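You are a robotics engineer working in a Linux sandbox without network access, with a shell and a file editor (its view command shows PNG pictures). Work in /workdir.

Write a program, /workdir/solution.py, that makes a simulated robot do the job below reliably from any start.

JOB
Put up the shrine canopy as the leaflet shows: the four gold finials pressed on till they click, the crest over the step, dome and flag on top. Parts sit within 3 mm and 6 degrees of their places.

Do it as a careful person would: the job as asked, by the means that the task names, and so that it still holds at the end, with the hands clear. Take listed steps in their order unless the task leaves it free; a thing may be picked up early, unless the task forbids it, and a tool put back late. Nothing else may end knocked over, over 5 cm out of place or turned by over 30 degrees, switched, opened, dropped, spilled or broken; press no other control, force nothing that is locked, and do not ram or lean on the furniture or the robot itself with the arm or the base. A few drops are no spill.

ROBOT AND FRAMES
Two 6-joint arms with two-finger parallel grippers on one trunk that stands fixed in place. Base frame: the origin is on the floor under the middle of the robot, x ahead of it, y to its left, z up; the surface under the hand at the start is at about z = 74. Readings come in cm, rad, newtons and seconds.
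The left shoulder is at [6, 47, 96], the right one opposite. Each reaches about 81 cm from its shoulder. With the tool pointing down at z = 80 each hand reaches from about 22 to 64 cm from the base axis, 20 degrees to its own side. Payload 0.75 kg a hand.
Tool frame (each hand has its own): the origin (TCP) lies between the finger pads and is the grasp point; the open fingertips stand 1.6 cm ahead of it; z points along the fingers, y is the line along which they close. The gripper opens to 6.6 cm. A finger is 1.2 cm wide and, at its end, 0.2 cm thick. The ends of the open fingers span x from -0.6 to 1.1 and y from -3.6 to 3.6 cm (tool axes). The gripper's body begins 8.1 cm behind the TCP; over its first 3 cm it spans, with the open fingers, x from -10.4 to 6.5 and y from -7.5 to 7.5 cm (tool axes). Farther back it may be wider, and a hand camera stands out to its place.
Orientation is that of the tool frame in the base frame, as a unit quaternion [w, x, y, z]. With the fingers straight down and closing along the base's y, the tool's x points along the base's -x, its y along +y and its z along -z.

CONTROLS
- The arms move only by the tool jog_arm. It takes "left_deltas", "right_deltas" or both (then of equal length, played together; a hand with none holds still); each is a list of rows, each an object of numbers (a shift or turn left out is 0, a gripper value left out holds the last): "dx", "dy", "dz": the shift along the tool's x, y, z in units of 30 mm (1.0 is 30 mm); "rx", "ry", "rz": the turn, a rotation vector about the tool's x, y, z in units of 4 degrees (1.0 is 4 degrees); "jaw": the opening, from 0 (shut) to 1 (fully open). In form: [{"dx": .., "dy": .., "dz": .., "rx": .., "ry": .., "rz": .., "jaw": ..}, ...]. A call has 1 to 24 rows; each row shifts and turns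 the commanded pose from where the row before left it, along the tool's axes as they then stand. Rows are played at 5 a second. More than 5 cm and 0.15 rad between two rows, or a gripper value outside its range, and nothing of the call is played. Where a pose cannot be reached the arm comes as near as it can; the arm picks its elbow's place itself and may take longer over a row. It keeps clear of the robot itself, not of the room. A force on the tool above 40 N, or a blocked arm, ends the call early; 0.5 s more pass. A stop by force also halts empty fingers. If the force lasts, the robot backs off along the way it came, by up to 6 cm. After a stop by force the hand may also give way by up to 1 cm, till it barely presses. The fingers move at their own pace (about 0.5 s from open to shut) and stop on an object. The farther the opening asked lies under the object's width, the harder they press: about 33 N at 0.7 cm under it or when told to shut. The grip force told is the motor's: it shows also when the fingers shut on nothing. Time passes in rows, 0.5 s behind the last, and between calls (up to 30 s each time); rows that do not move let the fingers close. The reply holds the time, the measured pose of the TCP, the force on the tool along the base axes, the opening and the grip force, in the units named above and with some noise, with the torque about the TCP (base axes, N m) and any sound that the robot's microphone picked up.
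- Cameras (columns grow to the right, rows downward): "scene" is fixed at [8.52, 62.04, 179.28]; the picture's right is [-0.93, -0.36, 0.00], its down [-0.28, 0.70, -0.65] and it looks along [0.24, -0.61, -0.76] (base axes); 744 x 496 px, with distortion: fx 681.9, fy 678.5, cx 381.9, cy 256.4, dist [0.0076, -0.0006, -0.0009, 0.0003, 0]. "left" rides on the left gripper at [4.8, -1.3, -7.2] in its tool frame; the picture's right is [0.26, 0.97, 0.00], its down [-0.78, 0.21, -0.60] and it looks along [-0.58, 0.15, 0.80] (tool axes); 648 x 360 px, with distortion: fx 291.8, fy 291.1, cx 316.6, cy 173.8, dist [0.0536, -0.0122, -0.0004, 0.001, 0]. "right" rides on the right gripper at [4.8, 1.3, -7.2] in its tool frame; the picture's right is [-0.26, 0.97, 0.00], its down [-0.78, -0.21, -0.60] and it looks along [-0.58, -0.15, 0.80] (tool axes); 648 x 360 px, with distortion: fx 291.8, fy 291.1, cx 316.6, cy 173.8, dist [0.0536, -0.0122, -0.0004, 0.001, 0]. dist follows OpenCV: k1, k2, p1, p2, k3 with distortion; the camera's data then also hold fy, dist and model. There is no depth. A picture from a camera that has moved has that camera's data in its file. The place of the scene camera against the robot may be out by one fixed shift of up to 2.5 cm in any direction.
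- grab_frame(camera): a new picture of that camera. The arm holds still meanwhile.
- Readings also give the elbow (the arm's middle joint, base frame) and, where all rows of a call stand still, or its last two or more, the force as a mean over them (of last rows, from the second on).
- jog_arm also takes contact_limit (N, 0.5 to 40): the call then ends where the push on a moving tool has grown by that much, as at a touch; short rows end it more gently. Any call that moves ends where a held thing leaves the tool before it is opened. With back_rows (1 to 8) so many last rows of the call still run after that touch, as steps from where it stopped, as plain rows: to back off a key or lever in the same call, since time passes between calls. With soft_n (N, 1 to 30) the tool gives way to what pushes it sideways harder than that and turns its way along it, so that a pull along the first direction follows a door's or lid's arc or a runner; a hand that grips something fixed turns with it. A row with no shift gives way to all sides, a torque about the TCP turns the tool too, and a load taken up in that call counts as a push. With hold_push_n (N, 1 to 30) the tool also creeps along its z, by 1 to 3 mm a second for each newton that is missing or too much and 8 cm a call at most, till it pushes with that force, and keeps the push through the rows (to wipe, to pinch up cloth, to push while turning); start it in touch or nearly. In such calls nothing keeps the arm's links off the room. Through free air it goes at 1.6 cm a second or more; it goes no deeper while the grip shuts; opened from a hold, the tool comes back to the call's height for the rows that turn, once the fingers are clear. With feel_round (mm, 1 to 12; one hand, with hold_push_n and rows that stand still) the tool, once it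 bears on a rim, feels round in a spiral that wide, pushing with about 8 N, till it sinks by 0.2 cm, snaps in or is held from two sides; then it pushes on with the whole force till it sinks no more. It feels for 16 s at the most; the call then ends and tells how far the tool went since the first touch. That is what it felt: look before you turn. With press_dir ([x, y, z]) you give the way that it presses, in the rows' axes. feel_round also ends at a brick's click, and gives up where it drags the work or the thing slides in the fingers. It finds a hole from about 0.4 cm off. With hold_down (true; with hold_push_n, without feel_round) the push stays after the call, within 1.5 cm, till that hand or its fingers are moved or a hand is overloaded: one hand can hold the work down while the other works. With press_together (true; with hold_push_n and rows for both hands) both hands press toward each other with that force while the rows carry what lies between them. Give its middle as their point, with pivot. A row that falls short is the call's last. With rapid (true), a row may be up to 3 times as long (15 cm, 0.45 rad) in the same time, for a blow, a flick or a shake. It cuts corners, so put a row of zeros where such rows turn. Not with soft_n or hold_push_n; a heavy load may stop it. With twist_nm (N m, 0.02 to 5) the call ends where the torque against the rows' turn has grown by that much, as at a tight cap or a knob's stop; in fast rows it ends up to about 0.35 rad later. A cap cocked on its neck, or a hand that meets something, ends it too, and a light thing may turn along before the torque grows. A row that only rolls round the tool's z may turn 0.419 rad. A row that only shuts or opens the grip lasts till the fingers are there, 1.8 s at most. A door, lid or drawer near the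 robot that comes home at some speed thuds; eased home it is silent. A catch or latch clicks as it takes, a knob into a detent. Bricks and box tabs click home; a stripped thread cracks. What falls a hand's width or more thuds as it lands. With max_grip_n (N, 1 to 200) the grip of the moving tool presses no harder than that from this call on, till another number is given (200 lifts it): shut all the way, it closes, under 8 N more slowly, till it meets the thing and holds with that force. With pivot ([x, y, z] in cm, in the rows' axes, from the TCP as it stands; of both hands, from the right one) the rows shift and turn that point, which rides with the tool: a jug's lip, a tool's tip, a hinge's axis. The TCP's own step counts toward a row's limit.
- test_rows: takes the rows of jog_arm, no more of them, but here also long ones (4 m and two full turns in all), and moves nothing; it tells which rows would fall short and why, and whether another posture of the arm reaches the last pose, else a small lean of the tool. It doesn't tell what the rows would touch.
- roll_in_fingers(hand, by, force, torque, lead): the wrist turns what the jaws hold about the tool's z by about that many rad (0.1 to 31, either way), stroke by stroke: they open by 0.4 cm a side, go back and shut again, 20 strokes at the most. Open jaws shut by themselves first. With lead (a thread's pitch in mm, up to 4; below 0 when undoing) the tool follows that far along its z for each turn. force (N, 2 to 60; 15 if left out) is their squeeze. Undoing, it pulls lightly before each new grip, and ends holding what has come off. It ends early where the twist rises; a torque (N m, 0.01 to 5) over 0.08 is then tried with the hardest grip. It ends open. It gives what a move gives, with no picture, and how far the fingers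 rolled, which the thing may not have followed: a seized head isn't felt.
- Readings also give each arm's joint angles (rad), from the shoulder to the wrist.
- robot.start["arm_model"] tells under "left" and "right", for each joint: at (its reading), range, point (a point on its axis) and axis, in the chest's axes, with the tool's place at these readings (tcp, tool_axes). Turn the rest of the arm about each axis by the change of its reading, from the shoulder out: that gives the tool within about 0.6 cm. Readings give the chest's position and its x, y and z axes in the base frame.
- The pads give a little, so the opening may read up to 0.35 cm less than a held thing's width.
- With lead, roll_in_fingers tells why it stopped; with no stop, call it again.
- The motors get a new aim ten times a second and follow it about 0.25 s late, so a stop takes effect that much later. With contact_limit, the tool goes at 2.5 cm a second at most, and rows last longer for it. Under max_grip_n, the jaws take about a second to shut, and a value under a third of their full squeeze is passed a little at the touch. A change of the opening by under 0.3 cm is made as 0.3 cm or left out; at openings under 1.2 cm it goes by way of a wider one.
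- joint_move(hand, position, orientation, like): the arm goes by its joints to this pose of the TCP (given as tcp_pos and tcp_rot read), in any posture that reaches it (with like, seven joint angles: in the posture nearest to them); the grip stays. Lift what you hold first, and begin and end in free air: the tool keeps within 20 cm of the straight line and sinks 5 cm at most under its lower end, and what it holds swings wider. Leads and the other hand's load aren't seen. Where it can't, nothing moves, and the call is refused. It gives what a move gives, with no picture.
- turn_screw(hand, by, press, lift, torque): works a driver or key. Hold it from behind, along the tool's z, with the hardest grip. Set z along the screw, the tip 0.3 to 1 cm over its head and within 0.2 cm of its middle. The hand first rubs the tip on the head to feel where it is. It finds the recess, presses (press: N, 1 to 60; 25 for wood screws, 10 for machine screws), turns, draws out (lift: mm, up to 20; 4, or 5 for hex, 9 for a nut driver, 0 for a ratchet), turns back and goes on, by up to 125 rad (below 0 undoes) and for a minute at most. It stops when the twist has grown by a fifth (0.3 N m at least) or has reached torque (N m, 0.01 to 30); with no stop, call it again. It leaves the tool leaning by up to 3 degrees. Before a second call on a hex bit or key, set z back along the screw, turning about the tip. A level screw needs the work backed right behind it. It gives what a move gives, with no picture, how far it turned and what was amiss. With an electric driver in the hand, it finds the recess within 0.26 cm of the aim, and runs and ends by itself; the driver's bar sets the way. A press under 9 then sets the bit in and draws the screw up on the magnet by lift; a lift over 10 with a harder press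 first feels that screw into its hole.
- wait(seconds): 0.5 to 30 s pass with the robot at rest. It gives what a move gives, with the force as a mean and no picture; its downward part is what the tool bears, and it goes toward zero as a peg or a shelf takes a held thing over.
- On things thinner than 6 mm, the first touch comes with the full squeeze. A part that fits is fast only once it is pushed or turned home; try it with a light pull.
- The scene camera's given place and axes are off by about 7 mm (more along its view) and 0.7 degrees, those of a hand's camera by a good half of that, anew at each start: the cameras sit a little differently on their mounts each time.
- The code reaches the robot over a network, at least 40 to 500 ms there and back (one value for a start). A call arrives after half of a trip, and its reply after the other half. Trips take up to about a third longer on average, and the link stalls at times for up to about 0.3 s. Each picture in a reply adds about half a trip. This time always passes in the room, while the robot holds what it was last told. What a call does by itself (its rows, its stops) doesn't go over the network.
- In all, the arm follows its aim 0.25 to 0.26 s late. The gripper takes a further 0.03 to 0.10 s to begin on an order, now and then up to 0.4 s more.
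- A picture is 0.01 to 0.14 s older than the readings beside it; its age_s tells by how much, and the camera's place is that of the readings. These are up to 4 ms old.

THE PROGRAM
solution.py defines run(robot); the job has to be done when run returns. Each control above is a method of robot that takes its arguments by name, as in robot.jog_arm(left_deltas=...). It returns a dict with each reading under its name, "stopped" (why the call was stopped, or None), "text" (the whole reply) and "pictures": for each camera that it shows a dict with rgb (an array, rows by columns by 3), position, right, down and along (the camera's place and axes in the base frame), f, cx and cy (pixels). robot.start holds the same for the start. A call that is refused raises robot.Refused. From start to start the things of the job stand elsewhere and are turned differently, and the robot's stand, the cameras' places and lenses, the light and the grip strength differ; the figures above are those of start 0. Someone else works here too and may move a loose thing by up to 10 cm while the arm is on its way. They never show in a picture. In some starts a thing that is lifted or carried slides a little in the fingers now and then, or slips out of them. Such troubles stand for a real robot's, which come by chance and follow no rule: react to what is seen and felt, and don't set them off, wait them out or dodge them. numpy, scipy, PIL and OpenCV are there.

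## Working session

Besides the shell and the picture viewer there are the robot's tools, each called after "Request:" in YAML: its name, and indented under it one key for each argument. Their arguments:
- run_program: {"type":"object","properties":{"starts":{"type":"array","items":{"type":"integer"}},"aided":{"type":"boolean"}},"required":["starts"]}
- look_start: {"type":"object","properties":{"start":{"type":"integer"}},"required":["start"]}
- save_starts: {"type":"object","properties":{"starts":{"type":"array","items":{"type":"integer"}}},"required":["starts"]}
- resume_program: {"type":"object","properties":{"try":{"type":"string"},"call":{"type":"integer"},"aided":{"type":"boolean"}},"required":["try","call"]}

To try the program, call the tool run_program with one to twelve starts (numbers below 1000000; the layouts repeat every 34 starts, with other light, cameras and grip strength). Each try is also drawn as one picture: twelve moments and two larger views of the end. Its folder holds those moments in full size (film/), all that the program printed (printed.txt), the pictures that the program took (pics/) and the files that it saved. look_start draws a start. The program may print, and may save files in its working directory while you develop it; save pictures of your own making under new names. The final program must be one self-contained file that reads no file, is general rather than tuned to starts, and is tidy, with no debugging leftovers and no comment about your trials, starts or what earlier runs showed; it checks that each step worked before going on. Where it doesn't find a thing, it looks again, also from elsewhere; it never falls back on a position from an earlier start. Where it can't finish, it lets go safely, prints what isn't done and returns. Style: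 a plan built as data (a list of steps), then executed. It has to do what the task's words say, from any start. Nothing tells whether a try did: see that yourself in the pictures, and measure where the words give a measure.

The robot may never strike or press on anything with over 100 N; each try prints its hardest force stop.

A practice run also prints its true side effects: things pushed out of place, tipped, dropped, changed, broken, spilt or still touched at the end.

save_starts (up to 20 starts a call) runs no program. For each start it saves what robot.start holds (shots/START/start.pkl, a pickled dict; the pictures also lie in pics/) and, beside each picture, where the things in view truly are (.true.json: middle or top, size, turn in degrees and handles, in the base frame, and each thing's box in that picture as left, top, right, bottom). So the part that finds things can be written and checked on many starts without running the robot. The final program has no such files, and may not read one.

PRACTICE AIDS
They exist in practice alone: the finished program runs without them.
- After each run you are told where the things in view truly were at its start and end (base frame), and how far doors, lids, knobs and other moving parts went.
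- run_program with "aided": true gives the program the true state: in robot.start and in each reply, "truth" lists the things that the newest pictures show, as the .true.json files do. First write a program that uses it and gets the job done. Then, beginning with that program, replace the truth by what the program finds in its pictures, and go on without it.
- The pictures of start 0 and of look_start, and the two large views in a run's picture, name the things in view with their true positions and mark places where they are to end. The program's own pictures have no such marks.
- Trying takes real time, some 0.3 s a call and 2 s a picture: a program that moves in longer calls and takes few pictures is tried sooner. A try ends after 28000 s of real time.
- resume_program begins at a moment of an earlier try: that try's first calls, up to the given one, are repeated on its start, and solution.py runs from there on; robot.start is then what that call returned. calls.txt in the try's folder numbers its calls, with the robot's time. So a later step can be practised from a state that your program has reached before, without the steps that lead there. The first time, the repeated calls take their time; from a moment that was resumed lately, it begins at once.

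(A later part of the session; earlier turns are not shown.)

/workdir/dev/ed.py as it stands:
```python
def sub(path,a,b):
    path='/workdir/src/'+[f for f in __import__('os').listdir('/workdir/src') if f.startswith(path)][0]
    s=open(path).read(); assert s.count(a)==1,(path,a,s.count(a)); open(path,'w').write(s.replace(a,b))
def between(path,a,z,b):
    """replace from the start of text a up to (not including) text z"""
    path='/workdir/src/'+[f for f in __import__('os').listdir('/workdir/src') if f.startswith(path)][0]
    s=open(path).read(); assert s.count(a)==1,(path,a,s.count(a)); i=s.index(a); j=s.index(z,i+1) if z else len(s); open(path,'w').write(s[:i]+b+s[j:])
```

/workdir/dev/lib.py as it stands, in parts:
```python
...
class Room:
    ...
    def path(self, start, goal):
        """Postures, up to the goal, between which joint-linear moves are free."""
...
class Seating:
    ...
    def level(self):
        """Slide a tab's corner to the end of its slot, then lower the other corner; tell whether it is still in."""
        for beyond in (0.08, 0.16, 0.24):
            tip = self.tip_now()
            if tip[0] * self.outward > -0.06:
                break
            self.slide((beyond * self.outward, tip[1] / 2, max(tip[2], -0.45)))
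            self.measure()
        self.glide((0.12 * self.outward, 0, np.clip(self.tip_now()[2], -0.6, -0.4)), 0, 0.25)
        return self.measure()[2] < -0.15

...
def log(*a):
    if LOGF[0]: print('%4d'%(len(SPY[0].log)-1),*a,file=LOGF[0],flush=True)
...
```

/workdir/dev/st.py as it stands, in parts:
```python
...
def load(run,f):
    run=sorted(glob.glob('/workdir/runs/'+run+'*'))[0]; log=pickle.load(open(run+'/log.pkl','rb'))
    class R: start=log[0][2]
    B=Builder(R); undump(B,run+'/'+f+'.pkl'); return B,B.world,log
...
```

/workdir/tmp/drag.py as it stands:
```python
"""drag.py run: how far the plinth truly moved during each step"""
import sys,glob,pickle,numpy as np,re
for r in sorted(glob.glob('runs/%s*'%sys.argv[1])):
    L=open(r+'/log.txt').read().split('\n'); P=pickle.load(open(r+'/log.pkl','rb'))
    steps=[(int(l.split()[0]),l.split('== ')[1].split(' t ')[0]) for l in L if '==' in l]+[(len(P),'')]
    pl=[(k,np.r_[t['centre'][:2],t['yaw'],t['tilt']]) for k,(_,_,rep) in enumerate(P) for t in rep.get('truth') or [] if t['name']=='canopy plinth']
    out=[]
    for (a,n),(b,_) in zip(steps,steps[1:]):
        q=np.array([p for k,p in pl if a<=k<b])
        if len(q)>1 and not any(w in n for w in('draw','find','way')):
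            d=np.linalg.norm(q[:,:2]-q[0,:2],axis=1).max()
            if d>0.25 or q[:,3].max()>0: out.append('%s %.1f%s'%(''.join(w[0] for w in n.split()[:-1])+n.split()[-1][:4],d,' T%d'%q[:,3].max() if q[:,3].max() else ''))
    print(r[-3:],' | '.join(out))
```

Request:
run_program:
  starts: [175,176,177,178,179,180,181,182,183,184]
  aided: true

```text
start 175: the program ran to its end; ended at 1698 s after 1116 calls; force stops 0; side effects: none; picture: runs/048_start175/film.png
truly, at the start (base frame, cm): canopy plinth middle [46.1, -14.8, 75.4], turned -76.0 degrees; pillar middle [47.5, 23.7, 82.4], turned -88.0 degrees; pillar middle [47.7, 18.1, 82.4], turned -88.0 degrees; pillar middle [47.9, 12.5, 82.4], turned -88.0 degrees; pillar middle [48.1, 6.9, 82.4], turned -88.0 degrees; back screen middle [54.8, 15.6, 80.7], turned -88.0 degrees; side railing middle [40.1, 21.1, 77.2], turned -88.0 degrees; side railing middle [40.5, 9.1, 77.2], turned -88.0 degrees; canopy roof middle [49.2, -43.6, 77.7], turned -84.0 degrees; dome middle [28.8, -15.7, 77.1], turned 20.0 degrees; saffron flag middle [28.2, -49.0, 74.4], turned 50.0 degrees; crest middle [35.5, -51.8, 77.6], turned -84.0 degrees; gold finial middle [33.0, 23.2, 77.7], turned -88.0 degrees; gold finial middle [33.2, 17.6, 77.7], turned -88.0 degrees; gold finial middle [33.4, 12.0, 77.7], turned -88.0 degrees; gold finial middle [33.6, 6.4, 77.7], turned -88.0 degrees
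truly, at the end (base frame, cm): canopy plinth middle [32.1, -9.2, 75.4], turned -91.0 degrees; pillar middle [38.8, -16.7, 83.2], turned 134.0 degrees; back screen middle [39.0, -9.4, 81.5], turned -91.0 degrees; side railing middle [32.8, -16.6, 78.0], turned 179.0 degrees; canopy roof middle [33.0, -9.2, 90.7], turned -91.0 degrees; dome middle [33.1, -9.1, 94.3], turned 35.0 degrees; saffron flag middle [33.0, -10.5, 99.4], turned -91.0 degrees; crest middle [26.3, -9.1, 91.6], turned -90.0 degrees; gold finial middle [38.8, -16.7, 91.7], turned 29.0 degrees; gold finial middle [26.9, -16.5, 91.7], turned -121.0 degrees; gold finial middle [39.1, -1.9, 91.7], turned -122.0 degrees; gold finial middle [27.4, -1.7, 91.7], turned -91.0 degrees; roof board middle [44.2, -44.2, 75.0], turned -84.0 degrees
The shrine canopy is up.

start 176: the program ran to its end; ended at 1772 s after 1030 calls; force stops 0; side effects: none; picture: runs/048_start176/film.png
truly, at the start (base frame, cm): canopy plinth middle [51.2, 2.8, 75.4], turned -90.0 degrees; pillar middle [51.4, 38.6, 82.4], turned -92.0 degrees; pillar middle [51.2, 33.0, 82.4], turned -92.0 degrees; pillar middle [51.0, 27.4, 82.4], turned -92.0 degrees; pillar middle [50.8, 21.8, 82.4], turned -92.0 degrees; back screen middle [58.1, 29.9, 80.7], turned -92.0 degrees; side railing middle [43.8, 36.5, 77.2], turned -92.0 degrees; side railing middle [43.4, 24.5, 77.2], turned -92.0 degrees; canopy roof middle [53.1, -26.5, 77.7], turned -90.0 degrees; dome middle [41.2, -6.3, 76.5], turned -100.0 degrees; saffron flag middle [32.3, 12.2, 74.4], turned 55.0 degrees; crest middle [38.7, -33.3, 77.6], turned -90.0 degrees; gold finial middle [36.9, 39.1, 77.7], turned -92.0 degrees; gold finial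 middle [36.7, 33.6, 77.7], turned -92.0 degrees; gold finial middle [36.5, 28.0, 77.7], turned -92.0 degrees; gold finial middle [36.3, 22.4, 77.7], turned -92.0 degrees
truly, at the end (base frame, cm): canopy plinth middle [35.8, 0.1, 75.4], turned -90.0 degrees; pillar middle [30.8, 7.5, 83.2], turned -136.0 degrees; pillar middle [42.6, 7.5, 83.2], turned -106.0 degrees; pillar middle [42.6, -7.3, 83.2], turned -149.0 degrees; side railing middle [36.7, 7.5, 78.0], turned -180.0 degrees; canopy roof middle [36.7, 0.1, 90.7], turned -90.0 degrees; dome middle [36.7, 0.0, 94.3], turned 123.0 degrees; saffron flag middle [36.7, -1.4, 99.4], turned -90.0 degrees; crest middle [29.9, 0.1, 91.6], turned -90.0 degrees; gold finial middle [42.6, 7.5, 91.7], turned -90.0 degrees; gold finial middle [30.8, 7.5, 91.7], turned -136.0 degrees; gold finial middle [42.6, -7.3, 91.7], turned 136.0 degrees; gold finial middle [30.9, -7.4, 91.7], turned -165.0 degrees; pillar board middle [47.1, 30.4, 75.3], turned -92.0 degrees; roof board middle [48.1, -26.6, 75.0], turned -90.0 degrees
The shrine canopy is up.

start 177: the program ran to its end; ended at 1681 s after 1130 calls; force stops 0; side effects: none; picture: runs/048_start177/film.png
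truly, at the start (base frame, cm): canopy plinth middle [54.5, -20.3, 75.4], turned -91.0 degrees; pillar middle [56.6, 12.8, 82.4], turned -89.0 degrees; pillar middle [56.7, 7.2, 82.4], turned -89.0 degrees; pillar middle [56.8, 1.6, 82.4], turned -89.0 degrees; pillar middle [56.9, -4.0, 82.4], turned -89.0 degrees; back screen middle [63.8, 4.6, 80.7], turned -89.0 degrees; side railing middle [49.2, 10.3, 77.2], turned -89.0 degrees; side railing middle [49.4, -1.7, 77.2], turned -89.0 degrees; canopy roof middle [57.7, -53.0, 77.7], turned -85.0 degrees; dome middle [39.8, -24.3, 77.1], turned 150.0 degrees; saffron flag middle [36.8, -61.8, 74.4], turned -40.0 degrees; crest middle [43.8, -60.9, 77.6], turned -85.0 degrees; gold finial middle [42.1, 12.6, 77.7], turned -89.0 degrees; gold finial middle [42.2, 7.0, 77.7], turned -89.0 degrees; gold finial middle [42.3, 1.4, 77.7], turned -89.0 degrees; gold finial middle [42.4, -4.2, 77.7], turned -89.0 degrees
truly, at the end (base frame, cm): canopy plinth middle [40.9, -19.8, 75.4], turned -91.0 degrees; pillar middle [36.0, -12.4, 83.2], turned -121.0 degrees; pillar middle [35.8, -27.2, 83.2], turned -90.0 degrees; pillar middle [47.9, -12.6, 83.2], turned -30.0 degrees; back screen middle [47.7, -19.9, 81.5], turned -91.0 degrees; side railing middle [41.9, -12.5, 78.0], turned 179.0 degrees; side railing middle [41.7, -27.2, 78.0], turned 179.0 degrees; canopy roof middle [41.8, -19.9, 90.7], turned -91.0 degrees; dome middle [41.8, -19.9, 94.3], turned 154.0 degrees; saffron flag middle [41.8, -21.3, 99.4], turned -88.0 degrees; crest middle [35.0, -19.9, 91.6], turned -91.0 degrees; gold finial middle [36.0, -12.4, 91.7], turned -16.0 degrees; gold finial middle [47.9, -12.5, 91.7], turned -106.0 degrees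; gold finial middle [35.8, -27.2, 91.7], turned -120.0 degrees; gold finial middle [47.7, -27.4, 91.7], turned -106.0 degrees; roof board middle [52.7, -53.4, 75.0], turned -85.0 degrees
The shrine canopy is up.

start 178: the program ran to its end; ended at 1435 s after 1071 calls; force stops 0; side effects: none; picture: runs/048_start178/film.png
truly, at the start (base frame, cm): canopy plinth middle [55.9, -8.6, 75.4], turned -88.0 degrees; pillar middle [56.6, 26.7, 82.4], turned -96.0 degrees; pillar middle [56.1, 21.1, 82.4], turned -96.0 degrees; pillar middle [55.5, 15.5, 82.4], turned -96.0 degrees; pillar middle [54.9, 10.0, 82.4], turned -96.0 degrees; back screen middle [62.7, 17.6, 80.7], turned -96.0 degrees; side railing middle [48.9, 25.1, 77.2], turned -96.0 degrees; side railing middle [47.7, 13.1, 77.2], turned -96.0 degrees; canopy roof middle [55.8, -38.0, 77.7], turned -93.0 degrees; dome middle [35.7, -7.8, 77.1], turned -102.0 degrees; saffron flag middle [39.6, -19.6, 74.4], turned 109.0 degrees; crest middle [41.0, -43.9, 77.6], turned -93.0 degrees; gold finial middle [42.2, 28.1, 77.7], turned -96.0 degrees; gold finial middle [41.6, 22.6, 77.7], turned -96.0 degrees; gold finial middle [41.1, 17.0, 77.7], turned -96.0 degrees; gold finial middle [40.5, 11.4, 77.7], turned -96.0 degrees
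truly, at the end (base frame, cm): canopy plinth middle [39.4, -4.6, 75.4], turned -90.0 degrees; pillar middle [34.4, -12.0, 83.2], turned -133.0 degrees; pillar middle [46.2, -12.0, 83.2], turned -152.0 degrees; back screen middle [46.2, -4.6, 81.5], turned -90.0 degrees; side railing middle [40.3, -12.0, 78.0], turned 180.0 degrees; canopy roof middle [40.3, -4.5, 90.7], turned -90.0 degrees; dome middle [40.3, -4.5, 94.3], turned -115.0 degrees; saffron flag middle [40.2, -5.9, 99.4], turned -92.0 degrees; crest middle [33.5, -4.4, 91.6], turned -90.0 degrees; gold finial middle [46.2, -12.0, 91.7], turned 29.0 degrees; gold finial middle [34.4, -12.0, 91.7], turned -44.0 degrees; roof board middle [50.8, -37.7, 75.0], turned -93.0 degrees
The shrine canopy is up.

start 179: the program ran to its end; ended at 1764 s after 1128 calls; force stops 0; side effects: none; picture: runs/048_start179/film.png
truly, at the start (base frame, cm): canopy plinth middle [48.9, -11.8, 75.4], turned -99.0 degrees; pillar middle [52.2, 28.6, 82.4], turned -87.0 degrees; pillar middle [52.4, 23.0, 82.4], turned -87.0 degrees; pillar middle [52.7, 17.4, 82.4], turned -87.0 degrees; pillar middle [53.0, 11.8, 82.4], turned -87.0 degrees; back screen middle [59.6, 20.6, 80.7], turned -87.0 degrees; side railing middle [44.8, 25.8, 77.2], turned -87.0 degrees; side railing middle [45.4, 13.8, 77.2], turned -87.0 degrees; canopy roof middle [53.9, -39.1, 77.7], turned -97.0 degrees; dome middle [32.1, -17.4, 77.1], turned -125.0 degrees; saffron flag middle [34.6, -4.1, 74.4], turned 10.0 degrees; crest middle [38.6, -43.8, 77.6], turned -97.0 degrees; gold finial middle [37.7, 27.8, 77.7], turned -87.0 degrees; gold finial middle [38.0, 22.2, 77.7], turned -87.0 degrees; gold finial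 middle [38.3, 16.6, 77.7], turned -87.0 degrees; gold finial middle [38.5, 11.1, 77.7], turned -87.0 degrees
truly, at the end (base frame, cm): canopy plinth middle [37.1, -4.8, 75.4], turned -91.0 degrees; pillar middle [44.1, 2.4, 83.2], turned -120.0 degrees; pillar middle [31.9, -12.1, 83.2], turned -134.0 degrees; pillar middle [32.3, 2.7, 83.2], turned -123.0 degrees; pillar middle [43.7, -12.5, 83.2], turned -166.0 degrees; back screen middle [43.9, -5.0, 81.5], turned -91.0 degrees; side railing middle [37.8, -12.2, 78.0], turned 178.0 degrees; side railing middle [38.1, 2.6, 78.0], turned 179.0 degrees; canopy roof middle [38.0, -4.9, 90.7], turned -91.0 degrees; dome middle [38.0, -5.0, 94.3], turned -87.0 degrees; saffron flag middle [38.0, -6.4, 99.4], turned -89.0 degrees; crest middle [31.1, -4.8, 91.6], turned -91.0 degrees; gold finial middle [43.7, -12.5, 91.7], turned 59.0 degrees; gold finial middle [31.9, -12.1, 91.7], turned -1.0 degrees; gold finial middle [44.1, 2.4, 91.7], turned -121.0 degrees; gold finial middle [32.3, 2.7, 91.7], turned 74.0 degrees
The shrine canopy is up.

start 180: the program ran to its end; ended at 2075 s after 1121 calls; force stops 0; side effects: none; picture: runs/048_start180/film.png
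truly, at the start (base frame, cm): canopy plinth middle [57.5, 1.5, 75.4], turned -102.0 degrees; pillar middle [61.1, 40.4, 82.4], turned -87.0 degrees; pillar middle [61.4, 34.8, 82.4], turned -87.0 degrees; pillar middle [61.7, 29.2, 82.4], turned -87.0 degrees; pillar middle [61.9, 23.6, 82.4], turned -87.0 degrees; back screen middle [68.5, 32.3, 80.7], turned -87.0 degrees; side railing middle [53.8, 37.6, 77.2], turned -87.0 degrees; side railing middle [54.3, 25.6, 77.2], turned -87.0 degrees; canopy roof middle [62.0, -26.5, 77.7], turned -90.0 degrees; dome middle [43.1, -49.2, 77.1], turned -109.0 degrees; saffron flag middle [42.6, 0.5, 74.4], turned -22.0 degrees; crest middle [47.5, -33.1, 77.6], turned -90.0 degrees; gold finial middle [46.7, 39.7, 77.7], turned -87.0 degrees; gold finial middle [46.9, 34.1, 77.7], turned -87.0 degrees; gold finial middle [47.2, 28.5, 77.7], turned -87.0 degrees; gold finial middle [47.4, 22.9, 77.7], turned -87.0 degrees
truly, at the end (base frame, cm): canopy plinth middle [45.6, 0.3, 75.4], turned -88.0 degrees; pillar middle [52.7, -6.8, 83.2], turned -43.0 degrees; pillar middle [40.9, -7.3, 83.2], turned -133.0 degrees; back screen middle [52.4, 0.6, 81.5], turned -88.0 degrees; side railing middle [46.8, -7.1, 78.0], turned -177.0 degrees; canopy roof middle [46.5, 0.3, 90.7], turned -87.0 degrees; dome middle [46.5, 0.2, 94.3], turned 40.0 degrees; saffron flag middle [46.6, -1.2, 99.4], turned -88.0 degrees; crest middle [39.7, -0.1, 91.6], turned -87.0 degrees; gold finial middle [52.7, -6.8, 91.7], turned 33.0 degrees; gold finial middle [40.9, -7.3, 91.7], turned -12.0 degrees; gold finial middle [40.3, 7.4, 91.7], turned -102.0 degrees; gold finial middle [52.1, 8.0, 91.7], turned -72.0 degrees
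left railing: an arm fell short of its aim
back right pillar: the pillar is not where it was
roof: the roof has moved
look the shrine over: the flag is not where it was
The shrine canopy is up.

start 181: the program ran to its end; ended at 1519 s after 1064 calls; force stops 0; side effects: none; picture: runs/048_start181/film.png
truly, at the start (base frame, cm): canopy plinth middle [49.7, -5.8, 75.4], turned -68.0 degrees; pillar middle [53.6, 33.3, 82.4], turned -100.0 degrees; pillar middle [52.7, 27.8, 82.4], turned -100.0 degrees; pillar middle [51.8, 22.3, 82.4], turned -100.0 degrees; pillar middle [50.8, 16.7, 82.4], turned -100.0 degrees; back screen middle [59.1, 23.9, 80.7], turned -100.0 degrees; side railing middle [45.8, 32.2, 77.2], turned -100.0 degrees; side railing middle [43.8, 20.4, 77.2], turned -100.0 degrees; canopy roof middle [53.7, -33.1, 77.7], turned -94.0 degrees; dome middle [32.3, -11.1, 77.1], turned 174.0 degrees; saffron flag middle [28.0, -24.7, 74.4], turned 92.0 degrees; crest middle [38.7, -38.7, 77.6], turned -94.0 degrees; gold finial middle [39.3, 35.7, 77.7], turned -100.0 degrees; gold finial middle [38.4, 30.2, 77.7], turned -100.0 degrees; gold finial middle [37.5, 24.7, 77.7], turned -100.0 degrees; gold finial middle [36.5, 19.2, 77.7], turned -100.0 degrees
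truly, at the end (base frame, cm): canopy plinth middle [36.8, 0.2, 75.4], turned -90.0 degrees; pillar middle [43.7, 7.5, 83.2], turned -164.0 degrees; pillar middle [31.9, 7.6, 83.2], turned -133.0 degrees; pillar middle [43.7, -7.2, 83.2], turned -147.0 degrees; back screen middle [43.6, 0.2, 81.5], turned -90.0 degrees; side railing middle [37.8, 7.6, 78.0], turned 180.0 degrees; canopy roof middle [37.8, 0.2, 90.7], turned -90.0 degrees; dome middle [37.8, 0.3, 94.3], turned 173.0 degrees; saffron flag middle [37.9, -1.1, 99.4], turned -90.0 degrees; crest middle [31.0, 0.3, 91.6], turned -90.0 degrees; gold finial middle [43.7, -7.2, 91.7], turned 29.0 degrees; gold finial middle [43.7, 7.5, 91.7], turned -151.0 degrees; gold finial middle [31.9, 7.6, 91.7], turned -120.0 degrees; gold finial middle [31.8, -7.2, 91.7], turned -130.0 degrees; roof board middle [48.7, -32.8, 75.0], turned -94.0 degrees
The shrine canopy is up.

start 182: the program ran to its end; ended at 1667 s after 1252 calls; force stops 0; side effects: none; picture: runs/048_start182/film.png
truly, at the start (base frame, cm): canopy plinth middle [57.5, -18.3, 75.4], turned -103.0 degrees; pillar middle [62.2, 17.3, 82.4], turned -99.0 degrees; pillar middle [61.3, 11.8, 82.4], turned -99.0 degrees; pillar middle [60.4, 6.2, 82.4], turned -99.0 degrees; pillar middle [59.5, 0.7, 82.4], turned -99.0 degrees; back screen middle [67.8, 7.9, 80.7], turned -99.0 degrees; side railing middle [54.5, 16.1, 77.2], turned -99.0 degrees; side railing middle [52.5, 4.3, 77.2], turned -99.0 degrees; canopy roof middle [63.3, -47.1, 77.7], turned -88.0 degrees; dome middle [40.4, -25.4, 77.1], turned 162.0 degrees; saffron flag middle [38.6, -52.7, 74.4], turned 32.0 degrees; crest middle [49.0, -54.1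, 77.6], turned -88.0 degrees; gold finial middle [47.9, 19.6, 77.7], turned -99.0 degrees; gold finial middle [47.0, 14.1, 77.7], turned -99.0 degrees; gold finial middle [46.1, 8.6, 77.7], turned -99.0 degrees; gold finial middle [45.2, 3.0, 77.7], turned -99.0 degrees
truly, at the end (base frame, cm): canopy plinth middle [45.6, -14.4, 75.4], turned -89.0 degrees; pillar middle [40.7, -22.0, 83.2], turned 165.0 degrees; pillar middle [40.4, -7.2, 83.2], turned -119.0 degrees; pillar middle [52.5, -21.8, 83.2], turned -46.0 degrees; back screen middle [52.4, -14.4, 81.5], turned -89.0 degrees; side railing middle [46.4, -7.0, 78.0], turned -179.0 degrees; side railing middle [46.7, -21.8, 78.0], turned -179.0 degrees; canopy roof middle [46.5, -14.5, 90.7], turned -89.0 degrees; dome middle [46.4, -14.5, 94.3], turned 160.0 degrees; saffron flag middle [46.4, -15.9, 99.5], turned -90.0 degrees; crest middle [39.6, -14.7, 91.6], turned -89.0 degrees; gold finial middle [52.2, -7.0, 91.7], turned -14.0 degrees; gold finial middle [40.5, -7.2, 91.7], turned -29.0 degrees; gold finial middle [40.7, -22.0, 91.7], turned 136.0 degrees; gold finial middle [52.5, -21.7, 91.7], turned -118.0 degrees
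left railing: the railing has moved
The shrine canopy is up.

start 183: the program ran to its end; ended at 1597 s after 1151 calls; force stops 0; side effects: none; picture: runs/048_start183/film.png
truly, at the start (base frame, cm): canopy plinth middle [51.1, -11.3, 75.4], turned -91.0 degrees; pillar middle [53.7, 22.7, 82.4], turned -101.0 degrees; pillar middle [52.7, 17.2, 82.4], turned -101.0 degrees; pillar middle [51.6, 11.7, 82.4], turned -101.0 degrees; pillar middle [50.5, 6.2, 82.4], turned -101.0 degrees; back screen middle [59.0, 13.1, 80.7], turned -101.0 degrees; side railing middle [45.9, 21.7, 77.2], turned -101.0 degrees; side railing middle [43.6, 10.0, 77.2], turned -101.0 degrees; canopy roof middle [53.2, -43.5, 77.7], turned -98.0 degrees; dome middle [39.9, -33.6, 77.9], turned -98.0 degrees; saffron flag middle [33.9, -14.2, 74.4], turned -155.0 degrees; crest middle [37.9, -48.1, 77.6], turned -98.0 degrees; gold finial middle [39.5, 25.4, 77.7], turned -101.0 degrees; gold finial middle [38.4, 19.9, 77.7], turned -101.0 degrees; gold finial middle [37.4, 14.4, 77.7], turned -101.0 degrees; gold finial middle [36.3, 8.9, 77.7], turned -101.0 degrees
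truly, at the end (base frame, cm): canopy plinth middle [36.7, -8.0, 75.4], turned -91.0 degrees; pillar middle [31.6, -15.3, 83.2], turned -48.0 degrees; pillar middle [43.3, -15.5, 83.2], turned 148.0 degrees; back screen middle [43.5, -8.1, 81.5], turned -91.0 degrees; side railing middle [37.5, -15.4, 78.0], turned 179.0 degrees; canopy roof middle [37.6, -8.0, 90.7], turned -91.0 degrees; dome middle [37.6, -8.0, 94.3], turned -74.0 degrees; saffron flag middle [37.6, -9.4, 99.4], turned -91.0 degrees; crest middle [30.8, -7.8, 91.6], turned -91.0 degrees; gold finial middle [31.6, -15.3, 91.7], turned -153.0 degrees; gold finial middle [31.9, -0.5, 91.7], turned -150.0 degrees; gold finial middle [43.3, -15.5, 91.7], turned -120.0 degrees; roof board middle [48.2, -42.8, 75.0], turned -98.0 degrees
The shrine canopy is up.

start 184: the program ran to its end; ended at 1331 s after 981 calls; force stops 0; side effects: none; picture: runs/048_start184/film.png
truly, at the start (base frame, cm): canopy plinth middle [50.7, -20.5, 75.4], turned -89.0 degrees; pillar middle [51.0, 21.4, 82.4], turned -81.0 degrees; pillar middle [51.9, 15.9, 82.4], turned -81.0 degrees; pillar middle [52.7, 10.4, 82.4], turned -81.0 degrees; pillar middle [53.6, 4.8, 82.4], turned -81.0 degrees; back screen middle [59.2, 14.2, 80.7], turned -81.0 degrees; side railing middle [44.0, 17.9, 77.2], turned -81.0 degrees; side railing middle [45.8, 6.0, 77.2], turned -81.0 degrees; canopy roof middle [53.7, -49.9, 77.7], turned -99.0 degrees; dome middle [33.0, -23.2, 77.1], turned -84.0 degrees; saffron flag middle [27.4, -62.3, 74.5], turned -88.0 degrees; crest middle [38.4, -54.1, 77.6], turned -99.0 degrees; gold finial middle [36.7, 19.2, 77.7], turned -81.0 degrees; gold finial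 middle [37.5, 13.6, 77.7], turned -81.0 degrees; gold finial middle [38.4, 8.1, 77.7], turned -81.0 degrees; gold finial middle [39.3, 2.6, 77.7], turned -81.0 degrees
truly, at the end (base frame, cm): canopy plinth middle [36.7, -12.8, 75.4], turned -90.0 degrees; pillar middle [31.7, -20.2, 83.2], turned -178.0 degrees; pillar middle [43.5, -20.2, 83.2], turned 149.0 degrees; back screen middle [43.6, -12.8, 81.5], turned -90.0 degrees; side railing middle [37.6, -20.2, 78.0], turned 179.0 degrees; canopy roof middle [37.6, -12.8, 90.7], turned -90.0 degrees; dome middle [37.7, -12.9, 94.3], turned -82.0 degrees; saffron flag middle [37.6, -14.3, 99.4], turned -91.0 degrees; gold finial middle [31.7, -20.2, 91.7], turned 165.0 degrees; gold finial middle [43.5, -5.4, 91.7], turned -61.0 degrees; roof board middle [48.8, -49.1, 75.0], turned -99.0 degrees
The shrine canopy is up.
```

```bash
cd /workdir; python3 dev/sum.py 048 | cut -c1-200; python3 tmp/drag.py 048; cat > tmp/tips.py <<'E'
"""tips.py runs: measurements per seating, by part"""
import sys,glob,collections,numpy as np,re
for run in sys.argv[1:]:
    c=collections.defaultdict(list); rack=[]
    for r in sorted(glob.glob('runs/%s*'%run)):
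        step=None; n=collections.Counter(); ups=collections.Counter(); last=None; ys=[]
        for l in open(r+'/log.txt'):
            if '== ' in l: step=l.split('== ')[1].split(' t ')[0]; last=None
            if '  tip [' in l:
                z=float(l.split('tip [')[1].split(']')[0].split()[2]); n[step]+=1
                if last is not None and z>.7 and last<.5: ups[step]+=1
                last=z
        for s in n: c[s.split()[-1]].append((n[s],ups[s]))
    print(run,{k:'%.1f tips %.2f retries max %d'%(*np.mean(v,0),np.max(v,0)[1]) for k,v in c.items()})
E
python3 tmp/tips.py 044 047 048; for s in 177 180 182; do echo "## $s"; sed -n '/== crest/,/== see that the fin/p' runs/048_start$s/log.txt | grep tip | cut -c1-170; done;  grep -h "seen down" runs/048_*/log.txt | awk '{print $4, $5,$6,$7,$8}' | grep False
```

```text
## 048_start175 1116 END t 1697.8 cpu 285 MB 215 bad,flagyaw ([], 0.0)
## 048_start176 1030 END t 1771.5 cpu 271 MB 207 bad,flagyaw ([], 0.0)
## 048_start177 1130 END t 1680.7 cpu 321 MB 211 bad,flagyaw ([], 3.0)
## 048_start178 1071 END t 1435.1 cpu 273 MB 209 bad,flagyaw ([], -2.0)
## 048_start179 1128 END t 1763.8 cpu 276 MB 206 bad,flagyaw ([], 2.0)
    899 TEXT jog_arm stopped in row 2 (right hand): the held thing left the tool; the commanded pose is now the measured one @ see that the finials are still down
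## 048_start180 1121 END t 2074.9 cpu 326 MB 209 bad,flagyaw ([], 0.0)
    392 TEXT jog_arm left hand out of reach, approached as far as the arm can: row 6 (row 6: joint 6 at its end (1 is at the shoulder); short by 2.2 cm and 0.0 rad) @ left railing
    392 an arm fell short of its aim | new seat find new confirm watch go_to_best travel swing play call @ left railing
    401 the pillar is not where it was | fetch take new pick lay_hold reach_for @ back right pillar
    627 the roof has moved | fetch take new pick lay_hold reach_for @ roof
   1088 the flag is not where it was | inspect @ look the shrine over
## 048_start181 1064 END t 1518.9 cpu 271 MB 206 bad,flagyaw ([], 0.0)
## 048_start182 1252 END t 1666.7 cpu 273 MB 210 bad,flagyaw ([], -1.0)
    460 the railing has moved | fetch new hand_over reach_for @ left railing
## 048_start183 1151 END t 1597.0 cpu 292 MB 210 bad,flagyaw ([], 0.0)
    871 TEXT jog_arm stopped in row 2 (right hand): the held thing left the tool; the commanded pose is now the measured one @ see that the finials are still down
## 048_start184 981 END t 1330.5 cpu 246 MB 207 bad,flagyaw ([], -1.0)
175 
176 
177 
178 
179 
180 
181 
182 
183 
184 
044 {'screen': '9.4 tips 0.40 retries max 4', 'railing': '8.2 tips 0.10 retries max 1', 'pillar': '4.2 tips 0.00 retries max 0', 'roof': '5.9 tips 0.00 retries max 0', 'finial': '4.8 tips 0.17 retries max 2', 'crest': '9.0 tips 0.20 retries max 1', 'dome': '4.5 tips 0.00 retries max 0', 'flag': '4.9 tips 0.20 retries max 2', 'way': '4.0 tips 0.00 retries max 0'}
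047 {'way': '4.0 tips 0.00 retries max 0', 'screen': '9.9 tips 0.50 retries max 3', 'railing': '8.3 tips 0.10 retries max 1', 'pillar': '4.3 tips 0.03 retries max 1', 'roof': '5.7 tips 0.20 retries max 1', 'finial': '4.8 tips 0.17 retries max 2', 'crest': '8.2 tips 0.00 retries max 0', 'dome': '4.5 tips 0.00 retries max 0', 'flag': '5.1 tips 0.12 retries max 1'}
048 {'way': '4.6 tips 0.00 retries max 0', 'screen': '6.5 tips 0.00 retries max 0', 'railing': '7.6 tips 0.20 retries max 1', 'pillar': '4.5 tips 0.07 retries max 1', 'roof': '5.4 tips 0.10 retries max 1', 'finial': '4.7 tips 0.12 retries max 2', 'crest': '6.6 tips 0.00 retries max 0', 'dome': '4.3 tips 0.00 retries max 0', 'flag': '5.9 tips 0.20 retries max 1'}
## 177
 893    tip [ 0.04 -0.09  2.78] rot [-0.32  9.07  0.46] [-0.9, -1.5, 2.5] 26/28 31/46 101/132 207/238 [([34.9, -20.3, 95.6], 9)]
 896    tip [-0.42  0.01  1.27] rot [0.15 9.04 0.08] [2.9, 0.6, 5.3] 21/28 28/41 89/123 215/242 [([35.0, -19.8, 94.1], 9)]
 901    tip [-0.35  0.01 -0.5 ] rot [0.08 8.8  0.23] [1.7, 0.7, 5.4] 20/21 19/24 53/88 169/208 [([34.9, -19.9, 92.4], 9)]
 904    tip [-0.09 -0.06 -0.5 ] rot [-0.01  8.81  0.2 ] [9.8, 8.4, -0.7] 20/21 12/21 47/82 173/212 [([34.9, -20.2, 92.4], 9)]
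 907    tip [-0.05 -0.07 -0.52] rot [0.13 8.79 0.03] [9.3, 8.0, 0.0] 19/20 17/22 47/84 182/215 [([34.8, -20.4, 92.4], 9)]
 910    tip [ 0.06 -0.07 -0.54] rot [-0.14  0.17 -0.42] [-7.5, -7.4, -2.3] 21/22 16/18 41/76 162/201 [([34.9, -20.1, 92.1], 0)]
 913    tip [ 0.05  0.01 -1.02] rot [0.16 0.08 0.15] [2.0, 2.8, 6.4] 21/22 8/15 43/78 170/210 [([34.9, -20.0, 91.6], 1)]
## 180
 887    tip [ 0.16 -0.17  2.8 ] rot [-0.83  7.54  0.24] [0.9, -0.2, 2.4] 20/25 33/44 142/195 130/148 [([39.6, -0.6, 95.6], 8)]
 890    tip [-0.26  0.02  0.99] rot [-0.06  9.08 -0.18] [3.6, 4.6, 4.5] 19/25 35/39 115/172 93/112 [([39.7, -0.2, 93.9], 9)]
 896    tip [-0.34 -0.05 -0.63] rot [-0.38  8.55 -0.07] [0.6, 0.4, 4.0] 13/15 24/34 61/109 83/109 [([39.7, -0.2, 92.3], 9)]
 899    tip [-0.07  0.   -0.46] rot [-0.37  8.47 -0.09] [11.4, 15.2, 0.1] 14/16 23/33 60/116 83/108 [([39.7, -0.4, 92.5], 9)]
 902    tip [-0.02 -0.04 -0.47] rot [-0.34  8.27 -0.28] [11.3, 15.9, 0.2] 15/17 26/33 61/114 86/113 [([39.7, -0.6, 92.5], 9)]
 905    tip [ 0.02 -0.03 -0.58] rot [-0.01  0.49  0.15] [-10.7, -13.1, -2.6] 16/16 26/27 52/97 79/118 [([39.7, -0.2, 92.1], 1)]
 908    tip [ 0.03 -0.03 -1.02] rot [-0.15 -0.08  0.51] [-3.2, -4.0, 3.5] 21/22 21/27 40/93 75/115 [([39.7, -0.2, 91.6], 1)]
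## 182
1045    tip [ 0.06 -0.09  2.8 ] rot [-0.28  8.85  0.35] [-2.4, -1.5, 1.0] 17/20 32/43 94/130 119/138 [([39.6, -15.1, 95.7], 9)]
1048    tip [-0.33  0.03  1.32] rot [-0.02  9.09 -0.08] [2.9, 0.8, 5.4] 18/26 35/40 71/115 100/113 [([39.7, -14.7, 94.2], 9)]
1053    tip [-0.43  0.02 -0.44] rot [-0.18  8.59 -0.44] [1.9, 2.6, 4.4] 19/20 25/32 50/89 73/95 [([39.7, -14.6, 92.5], 9)]
1056    tip [-0.07  0.01 -0.55] rot [-0.41  8.72 -0.26] [12.6, 10.2, 0.9] 20/20 31/34 48/85 77/102 [([39.7, -15.0, 92.4], 9)]
1059    tip [-0.06 -0.   -0.55] rot [-0.51  8.66 -0.39] [11.7, 11.5, 0.0] 19/19 27/34 51/86 65/103 [([39.7, -15.2, 92.4], 9)]
1062    tip [-0.08 -0.06 -0.53] rot [-0.53  9.07 -0.47] [12.4, 12.6, -0.5] 20/20 26/30 51/84 83/109 [([39.6, -15.4, 92.4], 9)]
1065    tip [ 0.02 -0.06 -0.56] rot [0.22 0.07 0.28] [-10.5, -9.4, -2.2] 21/21 29/29 48/82 89/109 [([39.5, -15.0, 92.1], 1)]
1068    tip [ 0.01 -0.03 -1.03] rot [0.19 0.35 0.31] [-3.5, -2.6, 5.1] 22/22 14/16 48/84 72/109 [([39.6, -14.9, 91.6], 1)]
False [-0. -0.04 0.08 -0.51
False [ 0.07 -0.01 0.1
```

```bash
cd /workdir && python3 - <<'E'
import sys; sys.path.insert(0,'dev')
from ed import *
sub('85','if tip[0] * self.outward > -0.06:','if tip[0] * self.outward > -0.1:')
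E
awk '$1>=380 && $1<=420 || $1>=618 && $1<=645 || $1>=1060' runs/048_start180/log.txt | cut -c1-260; awk '$1>=435 && $1<=480' runs/048_start182/log.txt | cut -c1-200; python3 - <<'E'
import pickle,numpy as np
P=pickle.load(open('runs/048_start180/log.pkl','rb'))
for k in range(383,396):
    n,a,r=P[k]; print(k,n,len(a.get('left_deltas',[])),r.get('left_joint angles'),r.get('left_tcp_pos'),r.get('left_finger_gap'), a.get('like') and np.round(a['like'],2))
E
```

```text
 392 TEXT jog_arm left hand out of reach, approached as far as the arm can: row 6 (row 6: joint 6 at its end (1 is at the shoulder); short by 2.2 cm and 0.0 rad)
 392 !! TROUBLE an arm fell short of its aim | fit bring new seat find new confirm watch go_to_best travel swing play call
 392 == back right pillar t 704.5 cpu 135
 392 pillar left 109 45.0 [ 0.   0.  11.8]
 401       close 5.0 False [2.03 0.58 2.6 ] [-1.4, 0.3, -5.1]
 401 !! TROUBLE the pillar is not where it was | fit bring fetch take new pick lay_hold reach_for
 408    confirm parts tray True 516/557 [54.5  32.45 73.97] rel None
 414    confirm pillar True 129/142 [59.04 24.32 76.03] rel [8.42 3.98 2.04 0.18 0.09 0.43]
 414 pillar left 5 45.0 [ 0.   0.  11.8]
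 620    confirm screen True 108/119 [51.95  0.38 76.83] rel [-0.04  5.85  2.8  -0.33 -0.    0.22]
 620 == roof t 1084.7 cpu 168
 620 roof right 84 22.0 [ 0.24 -0.24  3.43]
 627 !! TROUBLE the roof has moved | fit bring fetch take new pick lay_hold reach_for
 638    confirm screen True 108/121 [51.95  0.38 76.83] rel [-0.05  5.85  2.8  -0.31  0.04  0.22]
 638 roof right 105 32.0 [ 0.46 -0.12  3.36]
 645       close 5.0 True [ 0.15  0.02 -0.09] [-11.9, -2.9, 2.2]
1062    tip [-0.04  0.08 -0.29] rot [ 0.5   0.68 -0.03] [7.0, 6.5, -0.5] 46/57 34/38 4/6 42/46 [([46.6, -1.1, 100.6], 1)]
1065    tip [ 0.02  0.01 -0.58] rot [0.65 0.71 0.38] [18.5, 14.4, 3.8] 47/57 30/34 6/6 41/44 [([46.5, -1.1, 100.3], 1)]
1068    tip [ 0.04  0.04 -1.42] rot [-0.13 -0.73  0.08] [-14.3, -13.9, -0.2] 43/54 26/31 15/18 38/42 [([46.6, -1.2, 99.5], 0)]
1085    confirm flag True 30/56 [46.12  0.07 97.5 ] rel [ 0.    0.02  5.    0.12 -0.31 -1.73]
1085    seated [ 0.    0.02 -0.    0.12 -0.31 -1.73] 30/56 [([46.6, -1.2, 99.4], 0)]
1085 == point the flag t 1961.7 cpu 288
1085 == look the shrine over t 1961.7 cpu 288
1088    relocated flag [47 60] [46.08 -0.   97.47] 0.9487063317965853
1088 !! TROUBLE the flag is not where it was | inspect
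1095    confirm plinth True 501/733 [46.19  0.1  74.01] rel None
1107    confirm flag True 25/42 [46.1   0.02 97.43] rel [ 0.04  0.    4.92 -0.16 -0.12  1.22]
1112    insist [('plinth', '289/321', array([ 46.19,   0.09,  74.01,   0.12,  -0.2 , -87.67])), ('roof', '289/321', array([ 0.03, -0.02, 15.05, -0.13, -0.  ,  0.46])), ('crest', '0/0', array([ 0.06, -6.83,  0.98, -0.37,  0.16,  0.33])), ('dome', '131/152', arr
1118    insist [('plinth', '227/292', array([ 46.19,   0.1 ,  74.02,   0.12,  -0.2 , -87.66])), ('roof', '225/288', array([ 0.03, -0.02, 15.05, -0.13, -0.  ,  0.45])), ('crest', '10/12', array([ 0.06, -6.83,  0.98, -0.37,  0.16,  0.33])), ('dome', '91/137', ar
1121 END t 2074.9 cpu 326 MB 209
 437       close 5.0 True [-0.05  0.14  0.03] [-3.9, 0.2, -4.8]
 438       close 2.0 True [-0.01  0.09  0.15] [2.1, 0.3, 3.9]
 440       close 0 True [ 0.04 -0.02  0.09] [-13.6, 4.7, 5.0]
 460 !! TROUBLE the railing has moved | fit bring fetch new hand_over reach_for
 470 REFUSED joint_move it found no way there; nothing moved
 472 REFUSED joint_move it found no way there; nothing moved
383 grab_frame 0 None None None None
384 grab_frame 0 None None None None
385 joint_move 0 [0.923, 0.614, 0.0, 1.353, -0.26, 1.023, -2.159] [41.51, 7.32, 86.27] 2.08 [ 0.39  0.02  0.    1.63  0.17  1.23 -0.88]
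386 joint_move 0 [0.923, 0.614, 0.0, 1.353, -0.26, 1.023, -2.159] [41.49, 7.31, 86.31] 2.08 [ 0.02 -0.54  0.    1.99 -0.04  1.64 -0.05]
387 wait 0 [0.923, 0.613, 0.0, 1.353, -0.26, 1.023, -2.159] [41.48, 7.31, 86.33] 2.08 None
388 jog_arm 2 [0.925, 0.611, 0.0, 1.356, -0.26, 1.019, -2.161] [41.46, 7.31, 86.32] 6.6 None
389 joint_move 0 [1.119, 0.873, 0.0, 1.175, -0.873, 1.166, -2.95] [42.7, 3.67, 82.82] 6.6 [ 1.12  0.86  0.    1.16 -0.88  1.17 -2.96]
390 wait 0 [1.119, 0.876, 0.0, 1.171, -0.874, 1.169, -2.951] [42.75, 3.63, 82.84] 6.6 None
391 grab_frame 0 None None None None
392 jog_arm 6 [1.122, 0.757, 0.0, 1.119, -0.834, 1.285, -3.058] [42.66, 3.54, 90.67] 6.6 None
393 jog_arm 2 [1.122, 0.756, 0.0, 1.117, -0.833, 1.285, -3.056] [42.64, 3.48, 90.84] 3.7 None
394 jog_arm 24 [0.997, 0.702, 0.0, 1.173, -0.834, 1.234, -1.642] [47.66, 8.36, 92.06] 3.7 None
395 jog_arm 24 [0.864, 0.654, 0.0, 1.229, -0.838, 1.178, -0.225] [52.17, 14.06, 92.83] 3.7 None
```

```bash
cd /workdir && ls && wc -l src/*.py && cat dev/final.sh && cat dev/build.sh && cat src/00_head.py src/95_plan.py
```

```text
dev
pics
runs
shots
solution.py
src
start0
tmp
    43 src/00_head.py
   119 src/10_maths.py
   193 src/20_shapes.py
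   244 src/30_vision.py
   342 src/40_world.py
   127 src/45_finding.py
   130 src/50_room.py
   215 src/60_rig.py
   158 src/65_scout.py
   149 src/70_grasps.py
   322 src/80_handling.py
   155 src/85_seating.py
   376 src/90_job.py
    63 src/95_plan.py
  2636 total
#!/bin/bash
cd /workdir; cat src/*.py > solution.py
#!/bin/bash
# build.sh [extra files]: src + harness -> dev/lib.py and (with extras) solution.py
cd /workdir; cat src/*.py dev/spy.py > dev/lib.py
cat src/*.py dev/spy.py "$@" > solution.py
"""Put up the shrine canopy with two arms and their hand cameras.

The program keeps a model of the table: every part as a few convex pieces, and a
Kalman filter over their poses and the errors of both arms, fed by the edges in each
picture. Grasps, hand-overs and paths are planned in that model. The job itself is the
list PLAN at the end of the file. Lengths are in cm, angles in rad unless noted.
"""
from collections import Counter
from contextlib import suppress
from dataclasses import dataclass
from functools import cache, partial
from itertools import product

import cv2
import numpy as np
from numpy.linalg import inv, norm
from scipy.sparse.csgraph import dijkstra
from scipy.spatial.transform import Rotation

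cv2.setNumThreads(1)
RNG = np.random.default_rng(0)
DEG = np.pi / 180
TABLE = 74.0
HANDS = ("left", "right")
OTHER = {"left": "right", "right": "left"}


class Trouble(Exception):
    """A step did not go as planned; it may be tried again."""


class NoWay(Trouble):
    """No grasp or path was found."""


class Astray(Trouble):
    """A thing is not where the model has it."""

    def __init__(self, thing):
        super().__init__(f"the {thing.name} is not where it was")
        self.thing = thing


def on_plinth(x, y, yaw=0):
    return "plinth", shift(x, y, PLINTH_TOP) @ turn(2, yaw * DEG)


def finial_steps(corner, x, y):
    seat = shift(x, y, ROOF_TOP)
    return [(f"{corner} finial", Builder.fit, ("finial", "roof", seat)),
            (f"press the {corner} finial home", Builder.press_home, (seat,))]


ROOF_SEAT = PLINTH_TOP + PILLAR_TOP
BACK, FLAG_SEAT = on_plinth(0, 5.9), shift(0, 0, DOME_TOP)
CLEAR_WAY = [
    ("get the flag out of the way", Builder.clear_way, ("flag", ROOF_SEAT + HUB_TOP + DOME_TOP)),
    ("get the dome out of the way", Builder.clear_way, ("dome", ROOF_SEAT + HUB_TOP)),
]
PLAN = [
    ("find the parts", Builder.survey, ()),
    *CLEAR_WAY,
    ("draw the plinth within reach", Builder.draw_plinth, ()),
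    *CLEAR_WAY,
    ("bring the screen within reach", Builder.reach_screen, BACK),
    ("back screen", Builder.fit, ("screen", *BACK)),
    ("put the tray back", Builder.return_tray, ()),
    ("right railing", Builder.fit, ("railing", *on_plinth(7.4, 0, 90))),
    ("left railing", Builder.fit, ("railing", *on_plinth(-7.4, 0, 90))),
    ("back right pillar", Builder.fit, ("pillar", *on_plinth(7.4, 5.9))),
    ("back left pillar", Builder.fit, ("pillar", *on_plinth(-7.4, 5.9))),
    ("front right pillar", Builder.fit, ("pillar", *on_plinth(7.4, -5.9))),
    ("front left pillar", Builder.fit, ("pillar", *on_plinth(-7.4, -5.9))),
    ("see that the screen is still upright", Builder.check_screen, BACK),
    ("roof", Builder.fit, ("roof", "plinth", shift(0, 0, ROOF_SEAT))),
    *finial_steps("back right", 7.4, 5.9),
    *finial_steps("front right", 7.4, -5.9),
    *finial_steps("back left", -7.4, 5.9),
    *finial_steps("front left", -7.4, -5.9),
    ("crest", Builder.fit, ("crest", "roof", shift(0, -6.8, ROOF_TOP))),
    ("see that the finials are still down", Builder.check_finials, ()),
    ("dome", Builder.fit, ("dome", "roof", shift(0, 0, HUB_TOP))),
    ("flag", Builder.fit, ("flag", "dome", FLAG_SEAT)),
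    ("point the flag", Builder.point_flag, (FLAG_SEAT,)),
    ("look the shrine over", Builder.inspect, ()),
]
ATTEMPTS = 8


def run(robot):
    """Go through the plan. After a trouble, sort things out and go through it again, which skips what is done."""
    builder, failures, trouble, at = Builder(robot), Counter(), None, 0
    while failures[at] < ATTEMPTS:
        try:
            if trouble:
                builder.recover(trouble)
            for at, (_, action, arguments) in enumerate(PLAN):
                action(builder, *arguments)
            print("The shrine canopy is up.")
            return
        except (Trouble, ValueError) as new:  # A fit or a search with nothing to go by raises a ValueError.
            print(f"{PLAN[at][0]}: {new}")
            failures[at] += 1
            trouble = new
    builder.give_up()
    print("Not done:", ", ".join(title for title, _, _ in PLAN[at:]))
```

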